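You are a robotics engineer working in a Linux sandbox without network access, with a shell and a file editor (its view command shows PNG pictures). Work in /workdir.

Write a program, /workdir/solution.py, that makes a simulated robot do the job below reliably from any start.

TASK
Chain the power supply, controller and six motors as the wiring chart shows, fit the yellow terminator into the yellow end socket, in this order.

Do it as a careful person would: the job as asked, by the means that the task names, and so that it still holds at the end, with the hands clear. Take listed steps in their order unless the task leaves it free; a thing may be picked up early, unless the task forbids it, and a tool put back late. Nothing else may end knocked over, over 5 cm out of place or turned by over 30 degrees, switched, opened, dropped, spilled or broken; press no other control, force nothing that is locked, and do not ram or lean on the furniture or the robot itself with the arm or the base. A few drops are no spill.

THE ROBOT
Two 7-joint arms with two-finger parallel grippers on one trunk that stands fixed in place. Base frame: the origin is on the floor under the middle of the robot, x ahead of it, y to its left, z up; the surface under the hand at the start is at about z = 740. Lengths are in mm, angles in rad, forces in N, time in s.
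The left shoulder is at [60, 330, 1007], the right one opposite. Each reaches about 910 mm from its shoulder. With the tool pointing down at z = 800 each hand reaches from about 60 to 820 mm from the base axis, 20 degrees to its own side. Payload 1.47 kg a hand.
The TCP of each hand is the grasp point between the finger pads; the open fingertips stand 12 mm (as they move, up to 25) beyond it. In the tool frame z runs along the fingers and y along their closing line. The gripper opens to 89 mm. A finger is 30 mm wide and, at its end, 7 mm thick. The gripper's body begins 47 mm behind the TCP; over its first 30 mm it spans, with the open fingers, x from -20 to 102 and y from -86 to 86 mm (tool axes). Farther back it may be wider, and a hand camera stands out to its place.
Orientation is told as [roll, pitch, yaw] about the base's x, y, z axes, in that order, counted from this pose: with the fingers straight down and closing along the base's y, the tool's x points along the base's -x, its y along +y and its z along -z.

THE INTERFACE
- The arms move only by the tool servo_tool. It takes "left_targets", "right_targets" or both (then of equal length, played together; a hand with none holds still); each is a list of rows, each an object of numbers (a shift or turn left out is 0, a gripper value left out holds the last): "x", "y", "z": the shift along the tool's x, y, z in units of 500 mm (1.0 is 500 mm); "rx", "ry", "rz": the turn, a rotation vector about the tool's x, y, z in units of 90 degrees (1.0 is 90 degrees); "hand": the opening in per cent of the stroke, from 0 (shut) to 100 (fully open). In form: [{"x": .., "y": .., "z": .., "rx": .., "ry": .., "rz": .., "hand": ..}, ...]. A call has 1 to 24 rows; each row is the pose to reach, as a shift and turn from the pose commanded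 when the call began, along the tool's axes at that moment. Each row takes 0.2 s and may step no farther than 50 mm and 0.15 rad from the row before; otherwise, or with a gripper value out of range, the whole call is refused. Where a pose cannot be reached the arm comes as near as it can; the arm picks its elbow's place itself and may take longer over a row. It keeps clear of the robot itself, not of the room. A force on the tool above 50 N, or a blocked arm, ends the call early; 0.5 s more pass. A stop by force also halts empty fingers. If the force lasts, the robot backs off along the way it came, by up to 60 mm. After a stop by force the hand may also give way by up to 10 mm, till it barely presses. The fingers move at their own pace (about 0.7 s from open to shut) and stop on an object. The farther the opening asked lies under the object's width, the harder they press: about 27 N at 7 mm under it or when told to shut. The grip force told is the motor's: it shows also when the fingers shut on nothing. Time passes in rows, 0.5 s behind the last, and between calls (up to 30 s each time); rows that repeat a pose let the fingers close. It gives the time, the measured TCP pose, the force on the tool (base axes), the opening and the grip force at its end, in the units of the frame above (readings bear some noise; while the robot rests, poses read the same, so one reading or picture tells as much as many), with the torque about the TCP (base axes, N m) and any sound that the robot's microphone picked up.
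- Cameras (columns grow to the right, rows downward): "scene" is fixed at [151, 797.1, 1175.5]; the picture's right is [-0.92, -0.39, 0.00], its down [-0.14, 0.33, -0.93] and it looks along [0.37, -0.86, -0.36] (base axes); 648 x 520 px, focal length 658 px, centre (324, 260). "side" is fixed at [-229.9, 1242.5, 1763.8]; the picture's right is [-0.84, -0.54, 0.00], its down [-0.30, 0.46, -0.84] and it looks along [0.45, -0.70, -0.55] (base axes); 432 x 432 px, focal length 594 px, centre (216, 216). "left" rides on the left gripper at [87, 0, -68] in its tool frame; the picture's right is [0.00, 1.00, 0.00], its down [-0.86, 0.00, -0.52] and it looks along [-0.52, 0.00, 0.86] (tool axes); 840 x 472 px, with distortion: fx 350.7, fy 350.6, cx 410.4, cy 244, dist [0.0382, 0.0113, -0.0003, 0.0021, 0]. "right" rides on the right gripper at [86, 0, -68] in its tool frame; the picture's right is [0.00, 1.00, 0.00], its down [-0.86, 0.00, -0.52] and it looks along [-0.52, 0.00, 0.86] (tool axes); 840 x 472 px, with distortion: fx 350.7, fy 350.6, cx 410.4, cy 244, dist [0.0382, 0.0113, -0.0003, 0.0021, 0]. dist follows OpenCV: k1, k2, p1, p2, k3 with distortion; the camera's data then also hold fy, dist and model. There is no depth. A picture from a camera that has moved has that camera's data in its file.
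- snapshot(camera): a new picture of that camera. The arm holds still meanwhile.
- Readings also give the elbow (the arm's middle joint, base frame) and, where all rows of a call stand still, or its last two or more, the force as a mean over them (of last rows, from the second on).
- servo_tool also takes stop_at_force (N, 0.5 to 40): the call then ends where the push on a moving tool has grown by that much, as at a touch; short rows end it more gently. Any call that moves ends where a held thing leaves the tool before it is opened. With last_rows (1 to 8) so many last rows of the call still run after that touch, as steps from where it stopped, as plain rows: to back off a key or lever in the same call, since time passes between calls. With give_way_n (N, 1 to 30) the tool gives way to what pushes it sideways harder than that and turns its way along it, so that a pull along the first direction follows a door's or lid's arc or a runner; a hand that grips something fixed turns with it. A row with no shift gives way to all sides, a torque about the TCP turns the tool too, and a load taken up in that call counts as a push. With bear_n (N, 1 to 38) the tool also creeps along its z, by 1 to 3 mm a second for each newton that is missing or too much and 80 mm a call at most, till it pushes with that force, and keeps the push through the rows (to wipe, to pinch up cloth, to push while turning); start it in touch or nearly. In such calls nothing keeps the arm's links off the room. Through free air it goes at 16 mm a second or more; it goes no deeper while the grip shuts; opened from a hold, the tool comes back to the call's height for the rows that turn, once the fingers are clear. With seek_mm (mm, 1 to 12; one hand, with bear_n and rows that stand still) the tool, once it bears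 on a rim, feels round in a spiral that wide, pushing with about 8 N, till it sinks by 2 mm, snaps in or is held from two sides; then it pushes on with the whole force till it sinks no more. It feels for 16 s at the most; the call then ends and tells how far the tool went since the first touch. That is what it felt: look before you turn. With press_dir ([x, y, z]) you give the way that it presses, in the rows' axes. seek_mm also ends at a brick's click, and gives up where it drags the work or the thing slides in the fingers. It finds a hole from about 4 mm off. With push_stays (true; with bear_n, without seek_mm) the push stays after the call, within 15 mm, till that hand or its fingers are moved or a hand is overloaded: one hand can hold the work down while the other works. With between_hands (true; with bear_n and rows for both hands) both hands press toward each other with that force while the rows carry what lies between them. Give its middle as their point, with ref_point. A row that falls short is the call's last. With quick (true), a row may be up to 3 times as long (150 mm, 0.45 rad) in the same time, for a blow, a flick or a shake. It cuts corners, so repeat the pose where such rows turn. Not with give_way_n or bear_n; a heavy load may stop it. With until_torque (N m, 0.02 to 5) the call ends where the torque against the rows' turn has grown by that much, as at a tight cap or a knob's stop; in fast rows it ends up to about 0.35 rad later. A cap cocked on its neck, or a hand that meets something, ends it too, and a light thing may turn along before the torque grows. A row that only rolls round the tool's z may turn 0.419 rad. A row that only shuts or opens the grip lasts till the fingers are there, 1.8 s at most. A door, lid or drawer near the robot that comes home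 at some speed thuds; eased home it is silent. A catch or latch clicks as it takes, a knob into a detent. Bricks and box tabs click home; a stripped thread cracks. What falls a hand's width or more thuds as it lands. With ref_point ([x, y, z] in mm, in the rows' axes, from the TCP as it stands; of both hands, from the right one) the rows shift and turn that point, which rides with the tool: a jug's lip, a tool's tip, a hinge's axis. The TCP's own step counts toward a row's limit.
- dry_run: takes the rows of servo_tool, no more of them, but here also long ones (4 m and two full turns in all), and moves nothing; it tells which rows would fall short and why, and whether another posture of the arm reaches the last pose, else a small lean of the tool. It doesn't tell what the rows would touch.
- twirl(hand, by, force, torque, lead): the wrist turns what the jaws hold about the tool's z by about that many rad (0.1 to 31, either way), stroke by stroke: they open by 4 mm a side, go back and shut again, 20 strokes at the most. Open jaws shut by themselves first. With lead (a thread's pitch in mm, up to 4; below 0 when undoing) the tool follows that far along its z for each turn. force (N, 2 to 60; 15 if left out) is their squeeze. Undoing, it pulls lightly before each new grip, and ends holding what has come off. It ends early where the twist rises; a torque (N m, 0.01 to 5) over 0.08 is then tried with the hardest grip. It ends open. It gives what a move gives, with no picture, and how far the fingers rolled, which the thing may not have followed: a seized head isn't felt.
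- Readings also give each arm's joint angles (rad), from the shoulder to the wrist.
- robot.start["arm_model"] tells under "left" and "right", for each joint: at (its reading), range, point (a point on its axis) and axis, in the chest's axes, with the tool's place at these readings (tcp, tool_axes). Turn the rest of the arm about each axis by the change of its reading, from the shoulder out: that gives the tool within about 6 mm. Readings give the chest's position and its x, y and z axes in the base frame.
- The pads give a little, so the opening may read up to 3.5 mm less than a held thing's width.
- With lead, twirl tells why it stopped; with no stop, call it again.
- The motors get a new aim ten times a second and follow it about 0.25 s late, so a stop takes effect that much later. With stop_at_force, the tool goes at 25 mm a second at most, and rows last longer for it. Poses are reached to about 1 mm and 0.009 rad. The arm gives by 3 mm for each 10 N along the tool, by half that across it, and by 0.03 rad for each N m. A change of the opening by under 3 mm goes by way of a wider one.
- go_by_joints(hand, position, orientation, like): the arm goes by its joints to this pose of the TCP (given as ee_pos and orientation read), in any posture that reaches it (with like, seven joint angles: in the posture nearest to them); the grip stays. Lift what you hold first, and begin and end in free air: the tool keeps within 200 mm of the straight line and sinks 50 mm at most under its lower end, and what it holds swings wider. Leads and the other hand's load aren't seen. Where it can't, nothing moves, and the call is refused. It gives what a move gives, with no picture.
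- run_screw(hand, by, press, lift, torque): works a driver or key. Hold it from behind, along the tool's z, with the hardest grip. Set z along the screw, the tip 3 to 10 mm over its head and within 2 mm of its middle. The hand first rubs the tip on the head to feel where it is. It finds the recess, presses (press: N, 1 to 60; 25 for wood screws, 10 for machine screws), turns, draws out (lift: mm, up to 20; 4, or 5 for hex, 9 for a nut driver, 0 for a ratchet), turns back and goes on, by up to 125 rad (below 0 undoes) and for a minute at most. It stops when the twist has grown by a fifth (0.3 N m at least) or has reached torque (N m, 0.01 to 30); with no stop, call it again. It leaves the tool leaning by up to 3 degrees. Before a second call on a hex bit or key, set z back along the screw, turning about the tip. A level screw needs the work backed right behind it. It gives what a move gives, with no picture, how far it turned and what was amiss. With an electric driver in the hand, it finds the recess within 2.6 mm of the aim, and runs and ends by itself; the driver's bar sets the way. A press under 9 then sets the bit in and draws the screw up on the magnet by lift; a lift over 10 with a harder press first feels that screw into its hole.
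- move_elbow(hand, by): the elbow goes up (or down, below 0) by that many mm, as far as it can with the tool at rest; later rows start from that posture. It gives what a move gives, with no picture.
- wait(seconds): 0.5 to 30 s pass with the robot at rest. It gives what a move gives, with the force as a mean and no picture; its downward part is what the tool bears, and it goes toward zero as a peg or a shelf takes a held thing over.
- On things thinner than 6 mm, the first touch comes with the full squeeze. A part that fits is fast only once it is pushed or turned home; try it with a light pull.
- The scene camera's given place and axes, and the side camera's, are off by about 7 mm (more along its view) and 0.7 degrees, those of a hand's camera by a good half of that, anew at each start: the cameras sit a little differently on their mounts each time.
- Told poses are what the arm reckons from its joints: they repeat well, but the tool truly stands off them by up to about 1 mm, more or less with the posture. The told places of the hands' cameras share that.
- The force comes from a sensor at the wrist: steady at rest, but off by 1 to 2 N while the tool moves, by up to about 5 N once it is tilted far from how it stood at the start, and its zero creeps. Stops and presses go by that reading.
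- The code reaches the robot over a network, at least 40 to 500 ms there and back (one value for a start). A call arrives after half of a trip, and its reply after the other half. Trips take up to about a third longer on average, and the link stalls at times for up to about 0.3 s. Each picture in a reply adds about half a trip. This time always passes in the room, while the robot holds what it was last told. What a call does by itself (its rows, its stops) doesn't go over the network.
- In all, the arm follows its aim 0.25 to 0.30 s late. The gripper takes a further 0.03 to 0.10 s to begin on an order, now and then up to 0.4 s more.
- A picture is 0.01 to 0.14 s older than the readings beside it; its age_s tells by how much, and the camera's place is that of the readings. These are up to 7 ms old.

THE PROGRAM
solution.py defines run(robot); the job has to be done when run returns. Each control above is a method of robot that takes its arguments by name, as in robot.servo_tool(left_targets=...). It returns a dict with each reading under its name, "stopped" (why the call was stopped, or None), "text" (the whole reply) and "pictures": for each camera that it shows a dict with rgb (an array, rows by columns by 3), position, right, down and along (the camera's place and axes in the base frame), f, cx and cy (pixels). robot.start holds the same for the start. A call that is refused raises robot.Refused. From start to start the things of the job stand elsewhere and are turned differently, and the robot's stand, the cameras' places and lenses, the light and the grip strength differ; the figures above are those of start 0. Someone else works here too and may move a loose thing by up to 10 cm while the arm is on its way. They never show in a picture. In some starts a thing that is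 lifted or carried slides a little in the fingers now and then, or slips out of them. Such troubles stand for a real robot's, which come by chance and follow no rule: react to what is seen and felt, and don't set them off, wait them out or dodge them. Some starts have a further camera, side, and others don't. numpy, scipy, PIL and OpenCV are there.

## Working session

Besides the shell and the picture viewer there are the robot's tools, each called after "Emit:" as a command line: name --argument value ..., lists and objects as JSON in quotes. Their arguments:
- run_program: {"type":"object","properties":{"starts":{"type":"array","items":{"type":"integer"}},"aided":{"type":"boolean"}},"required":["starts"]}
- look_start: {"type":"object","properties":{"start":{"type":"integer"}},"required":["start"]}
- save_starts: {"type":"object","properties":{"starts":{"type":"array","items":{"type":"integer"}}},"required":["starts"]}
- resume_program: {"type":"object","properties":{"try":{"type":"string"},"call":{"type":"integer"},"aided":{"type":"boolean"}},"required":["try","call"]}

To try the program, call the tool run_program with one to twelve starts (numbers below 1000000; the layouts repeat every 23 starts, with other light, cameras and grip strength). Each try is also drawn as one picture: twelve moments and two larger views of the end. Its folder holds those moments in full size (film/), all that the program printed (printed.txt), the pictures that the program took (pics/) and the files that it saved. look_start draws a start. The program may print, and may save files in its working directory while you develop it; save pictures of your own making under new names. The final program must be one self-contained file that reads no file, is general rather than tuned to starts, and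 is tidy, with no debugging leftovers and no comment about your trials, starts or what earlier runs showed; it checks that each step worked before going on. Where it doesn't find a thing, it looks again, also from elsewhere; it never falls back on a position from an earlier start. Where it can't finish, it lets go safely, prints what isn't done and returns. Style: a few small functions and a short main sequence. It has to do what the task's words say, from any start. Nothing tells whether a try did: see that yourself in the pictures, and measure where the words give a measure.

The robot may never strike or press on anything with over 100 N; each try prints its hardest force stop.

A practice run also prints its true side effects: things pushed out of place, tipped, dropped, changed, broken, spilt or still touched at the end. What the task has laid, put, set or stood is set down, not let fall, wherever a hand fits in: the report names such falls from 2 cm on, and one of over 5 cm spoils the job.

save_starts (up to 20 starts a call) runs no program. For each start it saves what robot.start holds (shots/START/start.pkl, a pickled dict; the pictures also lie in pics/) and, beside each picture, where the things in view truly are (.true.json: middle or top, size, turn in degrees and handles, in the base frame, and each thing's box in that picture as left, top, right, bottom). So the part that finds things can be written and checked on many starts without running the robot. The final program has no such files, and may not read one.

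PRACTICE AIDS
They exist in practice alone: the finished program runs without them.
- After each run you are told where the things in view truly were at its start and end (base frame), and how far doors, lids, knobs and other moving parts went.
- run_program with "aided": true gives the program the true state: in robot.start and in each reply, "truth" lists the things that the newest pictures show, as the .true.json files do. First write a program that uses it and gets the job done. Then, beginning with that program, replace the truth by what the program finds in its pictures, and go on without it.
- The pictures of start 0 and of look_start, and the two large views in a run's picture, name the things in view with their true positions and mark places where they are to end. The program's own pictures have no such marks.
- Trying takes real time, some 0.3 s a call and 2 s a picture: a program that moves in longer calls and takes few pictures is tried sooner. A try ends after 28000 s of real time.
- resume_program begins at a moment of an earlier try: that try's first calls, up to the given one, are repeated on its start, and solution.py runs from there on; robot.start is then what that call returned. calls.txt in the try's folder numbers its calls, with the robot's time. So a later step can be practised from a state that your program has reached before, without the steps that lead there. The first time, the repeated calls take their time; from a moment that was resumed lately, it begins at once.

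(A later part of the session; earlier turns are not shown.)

Emit:
run_program --starts '[0,15,17,19]' --aided true

```text
start 0: the program ran to its end; ended at 199 s after 95 calls; force stops 0; side effects: bus power a is still touched; bus power b is still touched; picture: runs/011_start0/film.png
truly, at the start (base frame, mm): red lead middle [529.0, 323.0, 743.0]; red plug middle [417.0, 313.0, 746.0], turned -85.0 degrees; red plug middle [641.0, 333.0, 746.0], turned -85.0 degrees; blue lead middle [383.0, 193.0, 743.0]; blue plug middle [286.0, 248.0, 746.0], turned -120.0 degrees; blue plug middle [478.0, 134.0, 746.0], turned -124.0 degrees; blue lead middle [526.0, 259.0, 743.0]; blue plug middle [419.0, 225.0, 746.0], turned -73.0 degrees; blue plug middle [632.0, 291.0, 746.0], turned -73.0 degrees; blue lead middle [477.0, 160.0, 743.0]; blue plug middle [369.0, 179.0, 746.0], turned -110.0 degrees; blue plug middle [588.0, 164.0, 746.0], turned -82.0 degrees; blue lead middle [520.0, -308.0, 743.0]; blue plug middle [411.0, -285.0, 746.0], turned -100.0 degrees; blue plug middle [630.0, -329.0, 746.0], turned -97.0 degrees; blue lead middle [531.0, -311.0, 744.0]
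truly, at the end (base frame, mm): red lead middle [348.0, -56.0, 913.0]; red plug middle [302.0, -40.0, 819.0], turned -179.0 degrees; red plug middle [402.0, -82.0, 940.0], turned -180.0 degrees; blue lead middle [386.0, 191.0, 743.0]; blue plug middle [290.0, 246.0, 746.0], turned -121.0 degrees; blue plug middle [487.0, 143.0, 746.0], turned -109.0 degrees; blue lead middle [526.0, 259.0, 743.0]; blue plug middle [419.0, 225.0, 746.0], turned -73.0 degrees; blue plug middle [632.0, 291.0, 746.0], turned -73.0 degrees; blue lead middle [478.0, 160.0, 743.0]; blue plug middle [370.0, 179.0, 746.0], turned -109.0 degrees; blue plug middle [589.0, 164.0, 746.0], turned -82.0 degrees; blue lead middle [520.0, -308.0, 743.0]; blue plug middle [411.0, -285.0, 746.0], turned -100.0 degrees; blue plug middle [630.0, -329.0, 746.0], turned -97.0 degrees; blue lead middle [531.0, -311.0, 744.0]
connect red 24V OUT CTRL IN: the plug slipped out of the left hand
connect red 24V OUT CTRL IN: a move was cut short: out of reach
connect red 24V OUT CTRL IN: a move was cut short: out of reach
connect red 24V OUT CTRL IN: a move was cut short: out of reach
connect red 24V OUT CTRL IN: a move was cut short: out of reach
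connect red 24V OUT CTRL IN: a move was cut short: out of reach
Not done; still empty: 24V OUT, CTRL IN, CTRL OUT, 1 IN, 1 OUT, 2 IN, 2 OUT, 3 IN, 3 OUT, 4 IN, 4 OUT, 5 IN, 5 OUT, 6 IN, 6 OUT

start 15: the program ran to its end; ended at 214 s after 86 calls; force stops 0; side effects: bus power a is still touched; picture: runs/011_start15/film.png
truly, at the start (base frame, mm): red lead middle [477.0, 302.0, 743.0]; red plug middle [371.0, 266.0, 746.0], turned -72.0 degrees; red plug middle [584.0, 336.0, 746.0], turned -72.0 degrees; blue lead middle [337.0, 227.0, 743.0]; blue plug middle [226.0, 216.0, 746.0], turned -84.0 degrees; blue plug middle [448.0, 237.0, 746.0], turned -84.0 degrees; blue lead middle [431.0, 180.0, 743.0]; blue plug middle [321.0, 160.0, 746.0], turned -80.0 degrees; blue plug middle [541.0, 199.0, 746.0], turned -80.0 degrees; blue lead middle [511.0, 143.0, 743.0]; blue plug middle [404.0, 113.0, 746.0], turned -74.0 degrees; blue plug middle [618.0, 173.0, 746.0], turned -74.0 degrees; blue lead middle [506.0, -373.0, 743.0]; blue plug middle [401.0, -337.0, 746.0], turned -109.0 degrees; blue plug middle [612.0, -409.0, 746.0], turned -109.0 degrees; blue lead middle [451.0, -436.0, 743.0]
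truly, at the end (base frame, mm): red lead middle [258.0, -56.0, 886.0]; red plug middle [258.0, -1.0, 963.0], turned 180.0 degrees; red plug middle [258.0, -67.0, 775.0], turned 177.0 degrees; blue lead middle [337.0, 227.0, 743.0]; blue plug middle [226.0, 216.0, 746.0], turned -84.0 degrees; blue plug middle [448.0, 237.0, 746.0], turned -84.0 degrees; blue lead middle [431.0, 180.0, 743.0]; blue plug middle [321.0, 160.0, 746.0], turned -80.0 degrees; blue plug middle [541.0, 199.0, 746.0], turned -80.0 degrees; blue lead middle [511.0, 143.0, 743.0]; blue plug middle [404.0, 113.0, 746.0], turned -74.0 degrees; blue plug middle [618.0, 173.0, 746.0], turned -74.0 degrees; blue lead middle [506.0, -373.0, 743.0]; blue plug middle [401.0, -337.0, 746.0], turned -109.0 degrees; blue plug middle [612.0, -409.0, 746.0], turned -109.0 degrees; blue lead middle [451.0, -436.0, 743.0]
connect red 24V OUT CTRL IN: a move was cut short: out of reach
connect red 24V OUT CTRL IN: a move was cut short: out of reach
connect red 24V OUT CTRL IN: a move was cut short: out of reach
connect red 24V OUT CTRL IN: a move was cut short: out of reach
connect red 24V OUT CTRL IN: a move was cut short: out of reach
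connect red 24V OUT CTRL IN: a move was cut short: out of reach
Not done; still empty: 24V OUT, CTRL IN, CTRL OUT, 1 IN, 1 OUT, 2 IN, 2 OUT, 3 IN, 3 OUT, 4 IN, 4 OUT, 5 IN, 5 OUT, 6 IN, 6 OUT

start 17: the program ran to its end; ended at 382 s after 186 calls; force stops 0; side effects: bus lead6 b is still touched; picture: runs/011_start17/film.png
truly, at the start (base frame, mm): red lead middle [685.0, 307.0, 743.0]; red plug middle [584.0, 358.0, 746.0], turned -117.0 degrees; red plug middle [785.0, 256.0, 746.0], turned -117.0 degrees; blue lead middle [606.0, 258.0, 743.0]; blue plug middle [495.0, 253.0, 746.0], turned -87.0 degrees; blue plug middle [717.0, 264.0, 746.0], turned -87.0 degrees; blue lead middle [605.0, 223.0, 743.0]; blue plug middle [494.0, 217.0, 746.0], turned -87.0 degrees; blue plug middle [717.0, 228.0, 746.0], turned -87.0 degrees; blue lead middle [656.0, 167.0, 743.0]; blue plug middle [546.0, 149.0, 746.0], turned -81.0 degrees; blue plug middle [766.0, 185.0, 746.0], turned -81.0 degrees; blue lead middle [720.0, -300.0, 743.0]; blue plug middle [610.0, -319.0, 746.0], turned -79.0 degrees; blue plug middle [831.0, -284.0, 746.0], turned -81.0 degrees; blue lead middle [595.0, -296.0, 747.0]
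truly, at the end (base frame, mm): red lead middle [647.0, 100.0, 836.0]; red plug middle [596.0, 82.0, 793.0], turned -179.0 degrees; red plug middle [687.0, 81.0, 793.0], turned -178.0 degrees; blue lead middle [606.0, 258.0, 743.0]; blue plug middle [495.0, 253.0, 746.0], turned -87.0 degrees; blue plug middle [717.0, 264.0, 746.0], turned -87.0 degrees; blue lead middle [605.0, 223.0, 743.0]; blue plug middle [494.0, 217.0, 746.0], turned -87.0 degrees; blue plug middle [717.0, 228.0, 746.0], turned -87.0 degrees; blue lead middle [656.0, 167.0, 743.0]; blue plug middle [546.0, 149.0, 746.0], turned -81.0 degrees; blue plug middle [766.0, 185.0, 746.0], turned -81.0 degrees; blue lead middle [720.0, -300.0, 743.0]; blue plug middle [610.0, -319.0, 746.0], turned -79.0 degrees; blue plug middle [831.0, -284.0, 746.0], turned -81.0 degrees; blue lead middle [595.0, -296.0, 747.0]
connect blue 1 IN CTRL OUT: the right fingers shut to 12.0 mm, which is not a plug
connect blue 1 IN CTRL OUT: the right fingers shut to 20.0 mm, which is not a plug
connect blue 1 IN CTRL OUT: the right fingers shut to 20.0 mm, which is not a plug
connect blue 1 IN CTRL OUT: the right fingers shut to 20.0 mm, which is not a plug
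connect blue 1 IN CTRL OUT: the right fingers shut to 20.0 mm, which is not a plug
connect blue 1 IN CTRL OUT: the right fingers shut to 20.0 mm, which is not a plug
Not done; still empty: CTRL OUT, 1 IN, 1 OUT, 2 IN, 2 OUT, 3 IN, 3 OUT, 4 IN, 4 OUT, 5 IN, 5 OUT, 6 IN, 6 OUT

start 19: the program ran to its end; ended at 228 s after 98 calls; force stops 0; side effects: bus power b is still touched; picture: runs/011_start19/film.png
truly, at the start (base frame, mm): red lead middle [403.0, 491.0, 743.0]; red plug middle [298.0, 450.0, 746.0], turned -69.0 degrees; red plug middle [508.0, 532.0, 746.0], turned -69.0 degrees; blue lead middle [535.0, 435.0, 743.0]; blue plug middle [428.0, 407.0, 746.0], turned -75.0 degrees; blue plug middle [643.0, 463.0, 746.0], turned -75.0 degrees; blue lead middle [477.0, 391.0, 743.0]; blue plug middle [367.0, 369.0, 746.0], turned -79.0 degrees; blue plug middle [586.0, 411.0, 746.0], turned -79.0 degrees; blue lead middle [400.0, 340.0, 743.0]; blue plug middle [291.0, 364.0, 746.0], turned -102.0 degrees; blue plug middle [508.0, 316.0, 746.0], turned -102.0 degrees; blue lead middle [396.0, -155.0, 745.0]; blue plug middle [284.0, -150.0, 746.0], turned -94.0 degrees; blue plug middle [507.0, -153.0, 747.0], turned -85.0 degrees; blue lead middle [502.0, -174.0, 743.0]
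truly, at the end (base frame, mm): red lead middle [337.0, 255.0, 1008.0]; red plug middle [340.0, 257.0, 902.0], turned -177.0 degrees; red plug middle [350.0, 219.0, 1049.0], turned 180.0 degrees; blue lead middle [535.0, 435.0, 743.0]; blue plug middle [428.0, 407.0, 746.0], turned -75.0 degrees; blue plug middle [643.0, 463.0, 746.0], turned -75.0 degrees; blue lead middle [477.0, 391.0, 743.0]; blue plug middle [367.0, 369.0, 746.0], turned -79.0 degrees; blue plug middle [586.0, 411.0, 746.0], turned -79.0 degrees; blue lead middle [400.0, 340.0, 743.0]; blue plug middle [291.0, 364.0, 746.0], turned -102.0 degrees; blue plug middle [508.0, 316.0, 746.0], turned -102.0 degrees; blue lead middle [396.0, -155.0, 745.0]; blue plug middle [284.0, -150.0, 746.0], turned -94.0 degrees; blue plug middle [507.0, -153.0, 747.0], turned -85.0 degrees; blue lead middle [502.0, -174.0, 743.0]
connect red 24V OUT CTRL IN: the plug slipped out of the left hand
connect red 24V OUT CTRL IN: a move was cut short: out of reach
connect red 24V OUT CTRL IN: a move was cut short: out of reach
connect red 24V OUT CTRL IN: a move was cut short: out of reach
connect red 24V OUT CTRL IN: a move was cut short: out of reach
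connect red 24V OUT CTRL IN: a move was cut short: out of reach
Not done; still empty: 24V OUT, CTRL IN, CTRL OUT, 1 IN, 1 OUT, 2 IN, 2 OUT, 3 IN, 3 OUT, 4 IN, 4 OUT, 5 IN, 5 OUT, 6 IN, 6 OUT
```

```bash
cd /workdir/runs; for s in 0 19 15; do echo == $s; awk '/>> connect/{c++} c>=1&&c<=2' 011_start$s/log.txt | grep -v -E "pic|awk" | grep -B5 -A22 -m1 SETBACK | cut -c1-290 | sed 's/approached as far as the arm can//'; done
```

```text
== 0
SEEK right [-1.1 -0.5 -1.3] 3s heard: snap
  #63 t130 servo r [487.  67. 815.] w26.0 F[1. 0. 0.] q[ 0.9  0.5 -0.3  2.   1.4  0.7  1.1]  
  #64 t132 servo r [490.   7. 882.] w26.0 F[1. 0. 0.] q[ 0.8  0.3 -0.4  2.1  1.2  0.8  1.2]  
  #65 t137 servo r [ 400. -400. 1080.] w26.0 F[ 0.  0. -0.] q[ 0.6 -0.6 -0.6  2.1 -0.3  1.5  0.1]  
  #66 t139 servo l [351.  78. 851.] w0.0 F[0. 0. 1.] q[-0.3 -0.6  1.4  2.8  0.4  0.2 -2.4] stopped in row 8 (left hand): the held thing left the tool; the commanded pose is now the measured one 
SETBACK the plug slipped out of the left hand
>> withdraw #66
  #67 t140 servo l [351.  78. 851.] w22.0 F[0. 0. 1.] q[-0.3 -0.6  1.4  2.8  0.4  0.2 -2.4]  
  #68 t142 servo l [307.  77. 918.] w22.0 F[-0.  0.  0.] q[ 0.1 -0.9  1.   2.8  0.4  0.6 -2.4]  
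  #69 t144 servo l [ 307.   78. 1000.] w22.0 F[-0. -0.  0.] q[ 0.1 -1.   0.8  2.7  0.3  0.8 -2.5]  
  #70 t148 servo l [ 354.  239. 1038.] w60.0 F[ 0. -0.  0.] q[-0.7 -0.8  0.8  2.3  0.3  1.5 -1.6]  
  #71 t153 servo l [ 399.  400. 1081.] w60.0 F[ 0. -0.  0.] q[-1.3 -0.7  0.8  2.1  0.5  1.6 -0.7]  
  #72 t154 servo r [ 400. -400. 1080.] w26.0 F[ 0.  0. -0.] q[ 0.6 -0.6 -0.6  2.1 -0.3  1.5  0.1]  
  #73 t156 servo r [ 400. -400. 1080.] w60.0 F[ 0. -0. -0.] q[ 0.6 -0.6 -0.6  2.1 -0.3  1.5  0.1]  
>> connect red 24V OUT CTRL IN #73
>> unplug right 24V OUT #73
  #74 t160 servo r [487. -28. 956.] w28.0 F[ 1.  0. -0.] q[ 0.8  0.  -0.3  2.1  0.8  0.8  1.5]  
  #75 t162 servo r [488.  47. 848.] w28.0 F[ 1.  0. -0.] q[ 0.9  0.4 -0.3  2.1  1.1  0.6  1.3]  
  #76 t165 servo r [488.  71. 817.] w28.0 F[ 1. -0.  0.] q[ 0.9  0.5 -0.2  2.   1.2  0.6  1.3]  
  #77 t166 servo r [487.  71. 816.] w16.5 F[ 0. -0.  1.] q[ 0.9  0.5 -0.2  2.   1.2  0.6  1.3]  
  #78 t168 servo r [487.  71. 847.] w16.0 F[ 1.  0. -0.] q[ 0.9  0.4 -0.2  2.   1.1  0.6  1.3]  ['heard: pop']
>> hang_lead right #78
  #79 t172 servo r [ 487.   71. 1075.] w16.0 F[ 1.  0. -0.] q[ 0.9  0.1 -0.3  1.8  0.6  1.   1.9]  
  #80 t174 servo r [ 308.   72. 1075.] w16.0 F[ 0.  0. -1.] q[ 1.1 -0.  -0.1  1.8 -0.   1.4  2.6]  
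  #81 t177 servo r [306. -84. 945.] w16.0 F[ 0.  0. -0.] q[ 1.  -0.4 -0.2  2.5 -0.1  1.   2.5]  
>> take_hanging left red #81
  #82 t182 servo l [308. 166. 915.] w60.0 F[ 0. -0. -0.] q[-0.5 -0.9  0.9  2.6  0.7  1.3 -1.6]  
  #83 t186 servo l [225.  36. 858.] w60.0 F[0. 0. 1.] q[ 0.2 -1.   1.4  2.8  0.7  0.6 -2.3]  
== 19
SEEK right [-0.4 -0.8 -1. ] 4s heard: snap
  #63 t153 servo r [487. 217. 815.] w26.1 F[-0. -0. -0.] q[0.6 0.7 0.2 1.7 1.1 0.4 1.4]  
  #64 t156 servo r [488. 156. 881.] w26.1 F[-0. -0. -0.] q[0.6 0.5 0.2 1.9 1.  0.5 1.4]  
  #65 t161 servo r [ 399. -400. 1082.] w26.1 F[-0. -0. -0.] q[ 0.2 -0.5 -0.3  2.1 -0.1  1.5 -0.1]  
  #66 t164 servo l [348. 231. 851.] w0.0 F[0. 1. 0.] q[-0.  -0.6  0.2  3.  -1.8  0.  -1.1] stopped in row 10 (left hand): the held thing left the tool; the commanded pose is now the measured one 
SETBACK the plug slipped out of the left hand
>> withdraw #66
  #67 t166 servo l [348. 231. 851.] w21.9 F[0. 0. 0.] q[-0.  -0.6  0.2  3.  -1.8  0.  -1.1]  
  #68 t168 servo l [298. 230. 913.] w21.9 F[0. 0. 0.] q[-0.5 -1.2  0.6  3.  -2.1 -0.8 -0.6]  
  #69 t170 servo l [ 298.  230. 1000.] w21.9 F[-0.  0. -0.] q[-0.6 -1.2  0.5  2.7 -2.4 -0.9 -0.5]  
  #70 t175 servo l [ 350.  315. 1040.] w60.0 F[0. 0. 0.] q[-1.7 -1.1  1.   2.  -2.5 -1.6  0.7]  
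  #71 t180 servo l [ 400.  400. 1080.] w60.0 F[0. 0. 0.] q[-2.2 -0.7  1.3  1.7 -2.5 -1.7  2.2]  
  #72 t181 servo r [ 399. -400. 1082.] w26.1 F[ 0.  0. -0.] q[ 0.2 -0.5 -0.3  2.1 -0.1  1.5 -0.1]  
  #73 t183 servo r [ 400. -400. 1080.] w60.0 F[ 0. -0.  0.] q[ 0.2 -0.5 -0.3  2.1 -0.1  1.5 -0.1]  
>> connect red 24V OUT CTRL IN #73
>> unplug right 24V OUT #73
  #74 t188 servo r [485. 124. 958.] w27.9 F[-0.  0. -1.] q[0.5 0.3 0.2 1.9 0.7 0.7 1.8]  
  #75 t190 servo r [487. 198. 849.] w27.9 F[-0. -0. -1.] q[0.6 0.6 0.2 1.7 0.7 0.5 1.8]  
  #76 t193 servo r [487. 221. 817.] w27.9 F[-0. -0. -0.] q[0.7 0.7 0.2 1.6 0.7 0.4 1.8]  
  #77 t194 servo r [487. 220. 817.] w16.5 F[-0. -0. -0.] q[0.7 0.7 0.2 1.6 0.7 0.4 1.8]  
  #78 t196 servo r [487. 220. 847.] w15.9 F[-0. -0. -1.] q[0.7 0.7 0.2 1.6 0.6 0.5 1.9]  ['heard: pop']
>> hang_lead right #78
  #79 t201 servo r [ 488.  221. 1075.] w15.9 F[-0. -0. -1.] q[0.7 0.4 0.1 1.4 0.5 0.9 2.2]  
  #80 t203 servo r [ 358.  220. 1076.] w15.9 F[ 0.  0. -1.] q[1.  0.4 0.1 1.2 0.1 1.3 2.6]  ['right hand out of reach, : row 6 (row 6: the arm would meet the other arm; short by 6.0 mm and 0.017 rad)']
SETBACK a move was cut short: out of reach
>> withdraw #80
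  #81 t205 servo l [ 400.  400. 1080.] w60.0 F[0. 0. 0.] q[-2.2 -0.7  1.3  1.7 -2.5 -1.7  2.2]  
  #82 t206 servo l [ 400.  400. 1080.] w60.0 F[0. 0. 0.] q[-2.2 -0.7  1.3  1.7 -2.5 -1.6  2.2]  
== 15
  #34 t97 servo l [258.  -1. 986.] w16.1 F[-0.  0. -0.] q[-0.3 -0.7  1.   2.3  0.6  1.3 -1.1]  
>> take_hanging right red #34
  #35 t102 servo r [ 257. -261.  916.] w59.8 F[-0. -0.  0.] q[-0.3 -1.1  0.2  3.   0.6  1.3  1.2]  
  #36 t104 servo r [ 257. -212.  857.] w59.8 F[-1.  0.  0.] q[-0.2 -0.8  0.2  3.1  0.9  1.1  1. ]  
  #37 t105 servo r [ 257. -193.  846.] w59.8 F[-0. -0.  0.] q[-0.2 -0.8  0.4  3.1  1.1  1.1  1. ]  ["right hand out of reach, : row 2 (row 2: the arm would meet the robot's body; short by 4.0 mm and 0.0 rad)"]
SETBACK a move was cut short: out of reach
>> withdraw #37
  #38 t106 servo r [ 257. -193.  846.] w59.8 F[-0. -0.  0.] q[-0.2 -0.8  0.4  3.1  1.1  1.1  1. ]  
  #39 t108 servo r [ 257. -239.  912.] w59.8 F[-0. -0.  0.] q[-0.4 -1.   0.2  3.   0.7  1.4  1. ]  
  #40 t110 servo r [ 257. -239.  912.] w59.8 F[-0. -0. -0.] q[-0.4 -1.   0.2  3.   0.7  1.4  1. ]  
  #41 t115 servo r [ 400. -400. 1080.] w59.8 F[-0.  0.  0.] q[-0.2 -0.4  0.   2.1  0.   1.4 -0.2]  
>> connect red 24V OUT CTRL IN #41
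>> hang_lead left #41
  #42 t116 servo l [257.  -0. 986.] w16.1 F[-0. -0. -0.] q[-0.3 -0.7  1.   2.3  0.6  1.3 -1.1]  
  #43 t117 servo l [257.  -0. 986.] w16.1 F[-0.  0. -0.] q[-0.3 -0.7  1.   2.2  0.6  1.3 -1.1]  
>> take_hanging right red #43
  #44 t122 servo r [ 258. -260.  915.] w59.8 F[-0.  0.  0.] q[-0.4 -1.1  0.3  2.9  0.6  1.4  1.2]  
  #45 t124 servo r [ 257. -212.  858.] w59.8 F[-1.  0.  0.] q[-0.3 -0.9  0.3  3.1  1.   1.2  1. ]  
  #46 t125 servo r [ 257. -194.  847.] w59.8 F[-0.  0.  0.] q[-0.2 -0.8  0.4  3.1  1.1  1.1  1. ]  ["right hand out of reach, : row 2 (row 2: the arm would meet the robot's body; short by 5.0 mm and 0.0 rad)"]
SETBACK a move was cut short: out of reach
>> withdraw #46
  #47 t126 servo r [ 257. -194.  847.] w59.8 F[-0. -0.  0.] q[-0.2 -0.8  0.4  3.1  1.1  1.1  1. ]  
  #48 t128 servo r [ 257. -240.  913.] w59.8 F[-0.  0.  0.] q[-0.4 -1.   0.2  3.   0.7  1.4  1. ]  
  #49 t130 servo r [ 257. -240.  913.] w59.8 F[-0. -0.  0.] q[-0.4 -1.   0.2  3.   0.7  1.4  1. ]  
  #50 t135 servo r [ 401. -399. 1080.] w59.8 F[0. 0. 0.] q[-0.2 -0.4  0.   2.1  0.   1.4 -0.2]  
```

```bash
cd /workdir/runs; for s in 0 19 17; do echo == $s; awk '/>> connect/{c++} c==1' 011_start$s/log.txt | grep -v -E "pic|awk" | grep -A16 ">> take_hanging left" | cut -c1-190; done; awk '/>> connect/{c++} c==1' 011_start17/log.txt | grep -A14 "SEEK right" | cut -c1-150; sed -n '60,68p' 011_start0/calls.txt
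```

```text
== 0
>> take_hanging left red #46
  #47 t104 servo l [308. 166. 916.] w60.0 F[0. 0. 0.] q[-0.3 -0.8  0.8  2.7  0.6  1.2 -1.5]  
  #48 t109 servo l [225.  36. 858.] w60.0 F[0. 0. 1.] q[ 0.2 -0.9  1.3  2.8  0.5  0.5 -2.1]  
  #49 t111 servo l [244. -35. 807.] w60.0 F[0. 0. 0.] q[-0.3 -0.8  1.8  2.6  0.5  0.4 -2. ]  
hang off [-1.6 -1.   1. ] red at [305.1 -33.2 776.8] yaw -5 tilt 12 match [94. 96.] | err [0.1 0.8 2.8] yaw -178.0 tilt 12
  #52 t112 servo l [263. -28. 798.] w36.0 F[-0. -0.  0.] q[-0.5 -0.6  1.9  2.8  0.5 -0.1 -2.1]  
  #53 t114 servo l [293. -27. 798.] w36.0 F[-0. -0.  0.] q[-0.6 -0.6  2.   2.8  0.4 -0.2 -2.1]  
  #54 t115 servo l [293. -27. 798.] w12.0 F[-0. -0.  0.] q[-0.6 -0.6  2.   2.8  0.4 -0.2 -2.1]  
held left off [0.6 0.7 0.9] rot [4.9 0.1 0.2] red at [307.1 -32.3 776. ] yaw -6 tilt 12 match [96. 97.] | err [2.1 0.7 2. ] yaw 174.0 tilt 11
>> bring_to_sockets 24V OUT CTRL IN #55
  #56 t118 servo l [290. -35. 868.] w12.0 F[0. 0. 0.] q[-0.3 -0.9  1.6  2.6  0.4  0.4 -2.1] r [417. -94. 967.] w16.0 F[ 0.  0. -0.] q[ 0.8 -0.3 -0.4  2.5  0.7  0.8  1.5]  
  #57 t120 servo l [268. -65. 944.] w12.0 F[ 0. -0.  0.] q[-0.3 -0.4  1.3  2.2  0.4  1.  -2.3] r [408. -68. 956.] w16.0 F[ 1.  0. -0.] q[ 0.8 -0.3 -0.4  2.5  0.8  0.8  1.5]  
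  #58 t122 servo l [347.  13. 945.] w12.0 F[0. 0. 0.] q[-0.3 -0.4  1.1  2.3  0.3  1.  -2.6] r [488.   9. 957.] w16.0 F[ 1.  1. -0.] q[ 0.9  0.1 -0.4  2.1  0.9  0.8  1.5]  
  #59 t124 servo l [347.  58. 840.] w12.0 F[0. 0. 0.] q[-0.5 -0.2  1.3  2.5  0.3  0.6 -2.6] r [488.  54. 851.] w16.0 F[1. 0. 0.] q[ 0.9  0.4 -0.3  2.1  1.2  0.7  1.2]  
>> plug_in right red 24V OUT #59
held right off [ 0.4  0.6 -0.5] rot [0.4 5.6 0.2] red at [487.6  68.3 831.1] yaw -0 tilt 2 match [100.  97.] | err [-1.4  1.3  2.1] yaw 179.0 tilt 3
  #61 t126 servo r [488.  67. 829.] w16.0 F[1. 0. 0.] q[ 0.9  0.4 -0.3  2.   1.3  0.7  1.1]  
== 19
>> take_hanging left red #46
  #47 t121 servo l [308. 240. 916.] w60.0 F[0. 0. 0.] q[ 0.5 -0.7 -0.2  2.8 -0.1  1.1 -1.1]  
  #48 t126 servo l [224. 111. 857.] w60.0 F[0. 1. 0.] q[ 1.  -0.7  0.3  3.1 -0.6  0.6 -1.4]  
  #49 t128 servo l [245.  41. 807.] w60.0 F[0. 0. 0.] q[ 0.6 -0.2  0.6  2.8 -1.1  0.5 -0.9]  
hang off [-1.4 -2.7  0.1] red at [304.9  41.1 775.6] yaw -4 tilt 17 match [96. 96.] | err [-0.1  1.1  2.6] yaw -178.0 tilt 15
  #52 t131 servo l [262.  49. 796.] w36.0 F[-0.  0.  0.] q[ 0.5 -0.1  0.6  2.8 -2.1  0.4 -0.1]  
  #53 t133 servo l [293.  48. 796.] w36.0 F[-0. -0. -0.] q[ 0.4 -0.1  0.5  2.8 -2.2  0.4 -0.1]  
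  #54 t135 servo l [292.  47. 796.] w12.0 F[ 0.  0. -0.] q[ 0.4 -0.1  0.5  2.8 -2.2  0.4 -0.1]  
held left off [ 0.7 -0.8  1.1] rot [ 6.6 -0.1  0.3] red at [305.4  40.7 774.6] yaw -6 tilt 16 match [96. 98.] | err [0.4 1.7 1.6] yaw 175.0 tilt 15
>> bring_to_sockets 24V OUT CTRL IN #55
  #56 t138 servo l [292.  41. 867.] w12.0 F[0. 0. 0.] q[ 0.6 -0.3  0.6  2.8 -1.   0.6 -1.1] r [416. -19. 967.] w15.9 F[-1.  0. -1.] q[ 0.6 -0.2 -0.   2.4  0.9  0.8  1.5]  
  #57 t141 servo l [267.  10. 945.] w12.0 F[0. 0. 0.] q[ 0.9 -0.3  0.1  2.4 -0.   1.  -2.1] r [407.   7. 957.] w15.9 F[ 0. -0. -0.] q[ 0.6 -0.1  0.   2.4  0.9  0.7  1.5]  
  #58 t143 servo l [347. 164. 945.] w12.0 F[ 0.  0. -0.] q[ 0.7 -0.5 -0.2  2.6 -0.2  1.  -2.5] r [488. 158. 957.] w15.9 F[-1. -0. -0.] q[0.7 0.4 0.1 1.8 0.8 0.7 1.8]  
  #59 t146 servo l [346. 208. 840.] w12.0 F[0. 0. 0.] q[ 0.7 -0.4 -0.3  2.8 -0.3  0.6 -2.5] r [487. 204. 852.] w15.9 F[ 0. -0. -1.] q[0.7 0.6 0.1 1.7 0.9 0.5 1.6]  
>> plug_in right red 24V OUT #59
held right off [0.2 0.1 0.7] rot [ 0.1  6.6 -0.1] red at [486.5 218.1 830.5] yaw -0 tilt 3 match [100.  97.] | err [-0.5  3.1  1.5] yaw 179.0 tilt 3
  #61 t148 servo r [487. 217. 829.] w15.9 F[-0. -0. -0.] q[0.7 0.7 0.2 1.7 1.  0.4 1.5]  
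== 17
>> take_hanging left red #49
  #50 t124 servo l [507. 165. 916.] w60.0 F[ 0. -0.  0.] q[-0.3  0.1  0.6  2.1 -0.1  1.  -1.2]  
  #51 t128 servo l [425.  36. 857.] w60.0 F[0. 0. 1.] q[-0.   0.   0.8  2.5 -1.2  0.4 -1.3]  
  #52 t130 servo l [443. -35. 807.] w60.0 F[0. 0. 1.] q[ 0.1  0.4  0.8  2.2 -1.5  0.7 -1.1]  
hang off [-2.1 -4.1 -1.7] red at [503.9 -36.2 773.9] yaw -6 tilt 14 match [88. 96.] | err [-0.1 -0.2  1.9] yaw 180.0 tilt 14
  #55 t132 servo l [462. -29. 795.] w36.0 F[0. 0. 1.] q[ 0.   0.5  0.7  2.2 -2.   0.4 -0.7]  
  #56 t134 servo l [492. -30. 794.] w36.0 F[0. 0. 1.] q[ 0.   0.5  0.7  2.2 -2.   0.4 -0.8]  
  #57 t135 servo l [492. -30. 793.] w12.0 F[0. 0. 0.] q[ 0.   0.5  0.7  2.2 -2.   0.4 -0.8]  
held left off [ 0.2 -1.2 -1. ] rot [ 7.2 -0.   0.1] red at [504.6 -36.1 773.9] yaw -8 tilt 14 match [97. 97.] | err [0.6 0.9 1.9] yaw 173.0 tilt 14
>> bring_to_sockets 24V OUT CTRL IN #58
  #59 t138 servo l [492. -36. 865.] w12.0 F[1. 0. 1.] q[ 0.1  0.4  0.7  2.2 -1.5  0.7 -1.2] r [617. -94. 967.] w15.9 F[ 1. -1. -0.] q[ 0.8  0.5 -0.8  1.7  1.1  1.3  1.2]  
  #60 t140 servo l [465. -64. 946.] w12.0 F[-0. -0. -0.] q[-0.   0.5  1.   1.7 -0.5  1.1 -2. ] r [606. -69. 958.] w15.9 F[ 2. -1.  0.] q[ 0.9  0.5 -0.8  1.7  1.1  1.2  1.3]  
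  #61 t142 servo l [548.  12. 945.] w12.0 F[-0.  0.  0.] q[-0.2  0.5  0.9  1.7 -0.5  1.1 -2.2] r [687.   7. 958.] w15.9 F[ 2. -1.  0.] q[ 0.7  0.8 -0.7  1.2  1.2  1.3  1.5]  
  #62 t144 servo l [546.  57. 840.] w12.0 F[0. 0. 0.] q[-0.3  0.6  0.9  1.9 -0.6  0.9 -2.2] r [686.  53. 852.] w15.9 F[ 2. -1. -0.] q[ 0.7  1.  -0.6  1.2  1.3  1.2  1.4]  
>> plug_in right red 24V OUT #62
held right off [0.3 0.4 1.6] rot [0.  7.4 0.1] red at [685.7  67.4 830. ] yaw -0 tilt 4 match [100.  97.] | err [-0.3  1.4  1. ] yaw 180.0 tilt 2
  #64 t146 servo r [688.  65. 830.] w15.9 F[ 2. -1.  0.] q[ 0.7  1.  -0.6  1.1  1.4  1.1  1.3]  
SEEK right [-0.9 -0.4 -1.9] 4s heard: snap
  #66 t151 servo r [687.  64. 815.] w26.0 F[ 2. -1.  0.] q[ 0.7  1.1 -0.5  1.1  1.4  1.2  1.3]  
  #67 t153 servo r [690.   2. 879.] w26.0 F[ 2. -1.  0.] q[ 0.6  0.9 -0.6  1.2  1.3  1.3  1.2]  
  #68 t158 servo r [ 400. -400. 1080.] w26.0 F[0. 0. 0.] q[ 0.8 -0.7 -0.7  2.1 -0.4  1.6  0.2]  
  #69 t161 servo l [552.  82. 851.] w12.0 F[ 0. -0.  1.] q[-0.1  0.3  0.6  2.2 -1.7  0.4 -1.2]  
>> plug_in left red CTRL IN #69
   pic 016l
held left off [ 0.4 -1.3 -1. ] rot [7.3 0.1 0.1] red at [566.5  81.8 831.7] yaw -0 tilt 0 match [97. 96.] | err [-0.5  0.8  2.7] yaw 180.0 tilt 5
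  #71 t163 servo l [582.  82. 828.] w12.0 F[-0.  0.  0.] q[-0.   0.4  0.5  2.1 -1.8  0.5 -1.1]  
  #72 t166 servo l [581.  82. 814.] w12.0 F[1. 0. 1.] q[-0.   0.5  0.5  2.1 -1.9  0.5 -1. ] stopped in row 4 (left hand): it sank and bears again, or 
SEEK left [-1.1 -0.2 -0.8] 4s heard: snap
  #73 t167 servo l [581.  82. 814.] w18.8 F[0. 0. 1.] q[-0.   0.5  0.5  2.1 -1.9  0.5 -1. ]  
  #74 t170 servo l [519.  81. 878.] w18.8 F[0. 0. 1.] q[-0.   0.1  0.6  2.4 -1.6  0.4 -1.2]  
  #75 t173 servo l [ 547.  113. 1005.] w18.8 F[-0.  0.  0.] q[-0.1  0.2  0.6  1.7 -0.1  1.3 -2.3]  
60 123.9 s snapshot
61 125.5 s servo_tool
62 128.9 s servo_tool
63 129.9 s servo_tool
64 132.1 s servo_tool
65 137.0 s servo_tool
66 139.2 s servo_tool
67 140.3 s servo_tool
68 142.5 s servo_tool
```

View /workdir/runs/011_start0/film.png

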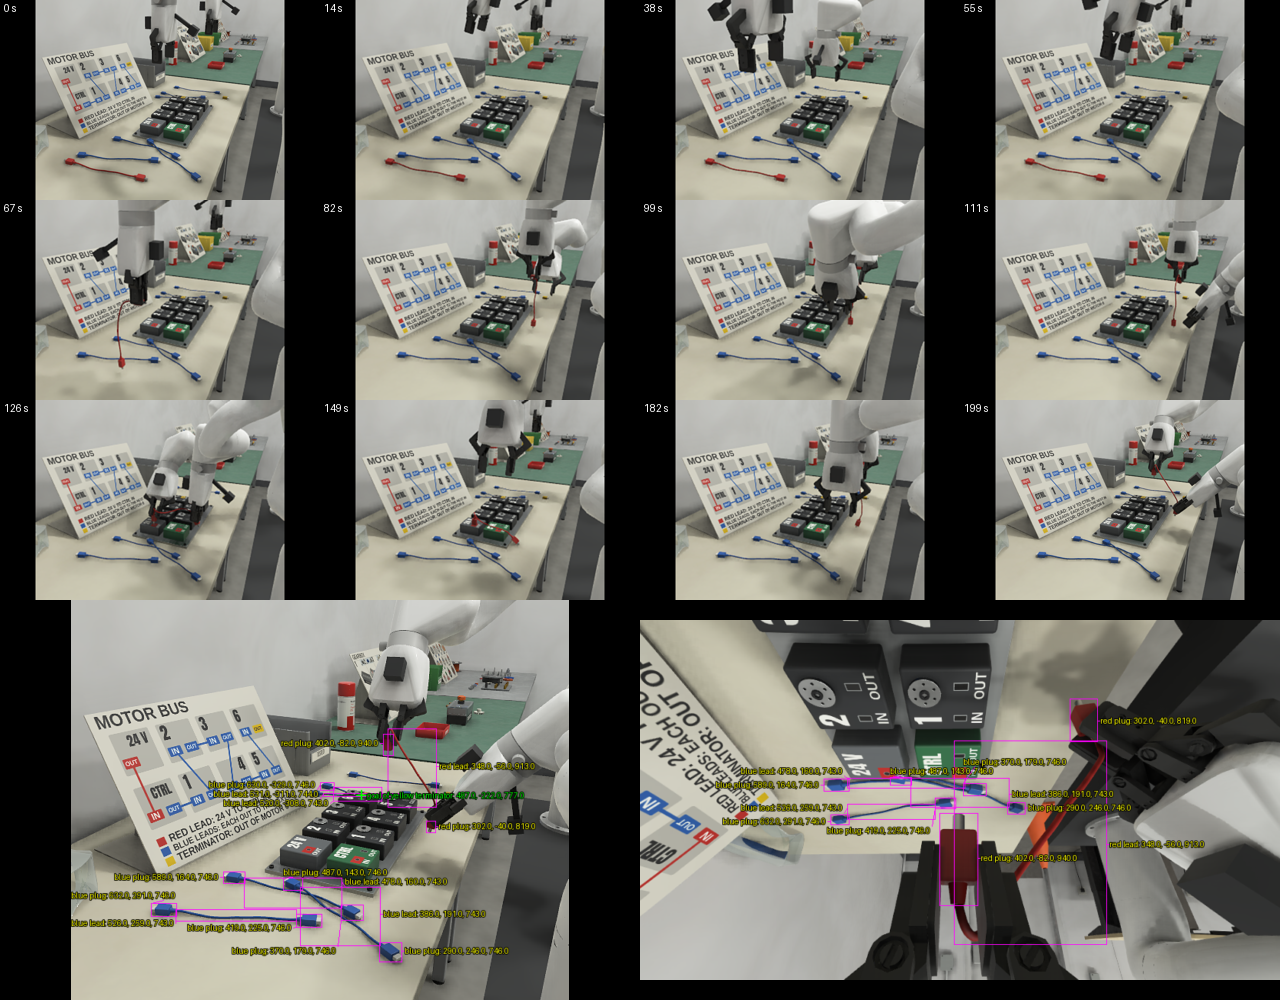

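```bash
cd /workdir; ls; ls src runs; wc -l src/*.py; cat mk.sh src/mk.sh 2>/dev/null; cat src/a_geom.py src/c_rig.py
```

```text
dev
pics
runs
shots
solution.py
src
start0
v
runs:
003_start0
004_start0
005_start0
006_start0
007_start0
008_start1
008_start10
008_start2
008_start3
008_start4
008_start5
008_start6
008_start7
008_start8
008_start9
009_start0
009_start12
009_start15
009_start17
009_start19
010_start0
011_start0
011_start15
011_start17
011_start19

src:
a_geom.py
b_see.py
c_rig.py
d_job.py
dbg.py
e7.py
e8.py
mk.sh
   88 src/a_geom.py
  212 src/b_see.py
   80 src/c_rig.py
  322 src/d_job.py
   72 src/dbg.py
   32 src/e7.py
    7 src/e8.py
  813 total
#!/bin/bash
cd /workdir/src; cat a_geom.py b_see.py c_rig.py "$@" > ../solution.py; python3 -c "import ast;ast.parse(open('/workdir/solution.py').read())"
"""Wire the motor bus: seven leads in chain order, then the terminator."""
import cv2
import numpy as np
from scipy.optimize import least_squares
from scipy.spatial.transform import Rotation

LEFT, RIGHT = "left", "right"
OTHER = {LEFT: RIGHT, RIGHT: LEFT}
SIDE = {LEFT: 1, RIGHT: -1}
X, Y, Z = np.eye(3)
DOWN = np.diag([-1.0, 1.0, -1.0])
STROKE = 88.8

# Board frame: origin in the supply's socket, x away from the robot, y to its left, z up.
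TABLE, MODULE_TOP = 740.0, 785.0
SOCKETS = {
    "24V OUT": (0, 0), "CTRL IN": (-90, 0), "CTRL OUT": (-90, -34),
    "1 IN": (-90, -90), "1 OUT": (-90, -124), "2 IN": (0, -90), "2 OUT": (0, -124),
    "3 IN": (0, -180), "3 OUT": (0, -214), "4 IN": (-90, -180), "4 OUT": (-90, -214),
    "5 IN": (-90, -270), "5 OUT": (-90, -304), "6 IN": (0, -270), "6 OUT": (0, -304),
}
MARKED = {"24V OUT": "red", "CTRL IN": "red", "6 OUT": "yellow"}
# The chart's links: colour, the socket that the right hand plugs, the one that the left hand plugs.
CHAIN = [
    ("red", "24V OUT", "CTRL IN"), ("blue", "1 IN", "CTRL OUT"), ("blue", "2 IN", "1 OUT"),
    ("blue", "2 OUT", "3 IN"), ("blue", "3 OUT", "4 IN"), ("blue", "5 IN", "4 OUT"),
    ("blue", "6 IN", "5 OUT"),
]

# Plug frame: origin on the body's front face, z toward the tip, y across its width.
THICK, WIDE = 12.0, 16.0
LONG = {"red": 22.0, "blue": 20.0, "yellow": 22.0}
PAD_HALF, PAD_END = 15.0, 25.0
LEAN = 35.0
HEADING = {LEFT: 180.0, RIGHT: 270.0}


class Setback(Exception):
    """A step did not work out."""


# ---------------------------------------------------------------- geometry

def pose(position, axes=np.eye(3)):
    matrix = np.eye(4)
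    matrix[:3, :3], matrix[:3, 3] = axes, position
    return matrix


def turn(axis, degrees):
    return Rotation.from_rotvec(np.radians(degrees) * axis).as_matrix()


def nudge(six):
    """The pose given by a shift (mm) and a rotation vector (rad)."""
    return pose(six[:3], Rotation.from_rotvec(six[3:]).as_matrix())


def carry(frame, points):
    return np.asarray(points, float) @ frame[:3, :3].T + frame[:3, 3]


def shifted(frame, shift):
    return pose(frame[:3, 3] + shift, frame[:3, :3])


def facing(heading, lean=0.0):
    """Tool axes with the camera's side toward `heading` and the hand leaning to that side."""
    return turn(Z, heading - 180) @ DOWN @ turn(Y, -lean)


def heading_of(frame):
    return np.degrees(np.arctan2(frame[1, 1], frame[0, 1])) + 90


def wrapped(angle, middle=0.0, period=360.0):
    return (angle - middle + period / 2) % period - period / 2 + middle


def angle_of(frame):
    return np.degrees(Rotation.from_matrix(frame[:3, :3]).magnitude())


def outward(hand, point):
    """The heading from that hand's shoulder to a point."""
    return np.degrees(np.arctan2(point[1] - 330 * SIDE[hand], point[0] - 60))


# ---------------------------------------------------------------- moving

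class Rig:
    """The robot, with what it holds and what it has learnt of the board."""

    def __init__(self, robot):
        self.robot, self.reading = robot, robot.start
        self.mount = {hand: np.eye(4) for hand in SIDE}
        self.board = None
        self.holds = {}
        self.plugged = set()
        self.sounds = ""
        self.awkward = []

    def call(self, control, **arguments):
        try:
            self.reading = getattr(self.robot, control)(**arguments)
        except self.robot.Refused as refusal:
            raise Setback(f"{control} was refused: {refusal}")
        self.sounds += " ".join(line for line in self.reading["text"].splitlines() if line.startswith("heard"))
        lost = [hand for hand in self.holds if self.opening(hand) < THICK - 3]
        for hand in lost:
            del self.holds[hand]
        if lost:
            raise Setback(f"the plug slipped out of the {lost[0]} hand")

    def at(self, hand):
        axes = Rotation.from_euler("xyz", self.reading[hand + "_orientation"]).as_matrix() @ DOWN
        return pose(self.reading[hand + "_ee_pos"], axes)

    def over_board(self, hand):
        """The tool's position in the board frame."""
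        return carry(np.linalg.inv(self.board), self.at(hand)[:3, 3])

    def opening(self, hand):
        return self.reading[hand + "_opening"]

    def look(self, hand):
        return View(self.robot.snapshot(camera=hand)["pictures"][hand], self.mount[hand])

    def on_board(self, x, y, z, heading=0.0, lean=0.0):
        return self.board @ pose((x, y, z), facing(heading, lean))

    def path(self, hand, goal):
        """The straight way to a pose as a function of 0..1; the wrist rolls the way that its joint allows."""
        start, wrist = self.at(hand), np.degrees(self.reading[hand + "_joint angles"][6])
        now = wrapped(heading_of(start), outward(hand, start[:3, 3]) + SIDE[hand] * wrist)
        roll = wrapped(heading_of(goal), -40 * SIDE[hand]) - now
        rest = Rotation.from_matrix(start[:3, :3].T @ turn(Z, -roll) @ goal[:3, :3]).as_rotvec()
        return lambda part: pose(start[:3, 3] + part * (goal[:3, 3] - start[:3, 3]),
                                 turn(Z, part * roll) @ start[:3, :3] @ Rotation.from_rotvec(part * rest).as_matrix())

    def play(self, poses, opening=None, **options):
        """Run one row for each of the poses {hand: [pose]}."""
        grip = {} if opening is None else {"hand": min(100.0, 100 * opening / STROKE)}
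        for hand, way in poses.items():
            steps = [np.linalg.inv(self.at(hand)) @ goal for goal in way]
            rows = [(*step[:3, 3] / 500, *Rotation.from_matrix(step[:3, :3]).as_rotvec(degrees=True) / 90) for step in steps]
            options[hand + "_targets"] = [dict(zip(("x", "y", "z", "rx", "ry", "rz"), map(float, row)), **grip) for row in rows]
        self.call("servo_tool", **options)

    def move(self, goals, speed=1.0, **options):
        """Bring the hands to their goals {hand: pose} together, starting and ending softly."""
        paths = {hand: self.path(hand, goal) for hand, goal in goals.items()}
        tenths = [np.linalg.inv(path(0)) @ path(0.1) for path in paths.values()]
        rows = 2 + 16 / speed * max(max(np.linalg.norm(step[:3, 3]) / 48, angle_of(step) / 8.2) for step in tenths)
        calls = int(np.ceil(rows / 24))
        eased = 0.5 - 0.5 * np.cos(np.linspace(0, np.pi, int(np.ceil(rows / calls)) + 1)[1:])
        for done in range(calls):
            self.play({hand: [path((done + part) / calls) for part in eased] for hand, path in paths.items()}, **options)
            misses = [np.linalg.inv(path((done + 1) / calls)) @ self.at(hand) for hand, path in paths.items()]
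            if self.reading["stopped"] or any(np.linalg.norm(m[:3, 3]) > 15 or angle_of(m) > 8 for m in misses):
                raise Setback(f"a move was cut short: {self.reading['stopped'] or 'out of reach'}")

    def grip(self, hand, opening):
        self.holds.pop(hand, None)
        self.play({hand: [self.at(hand)]}, opening)
        return self.opening(hand)
```

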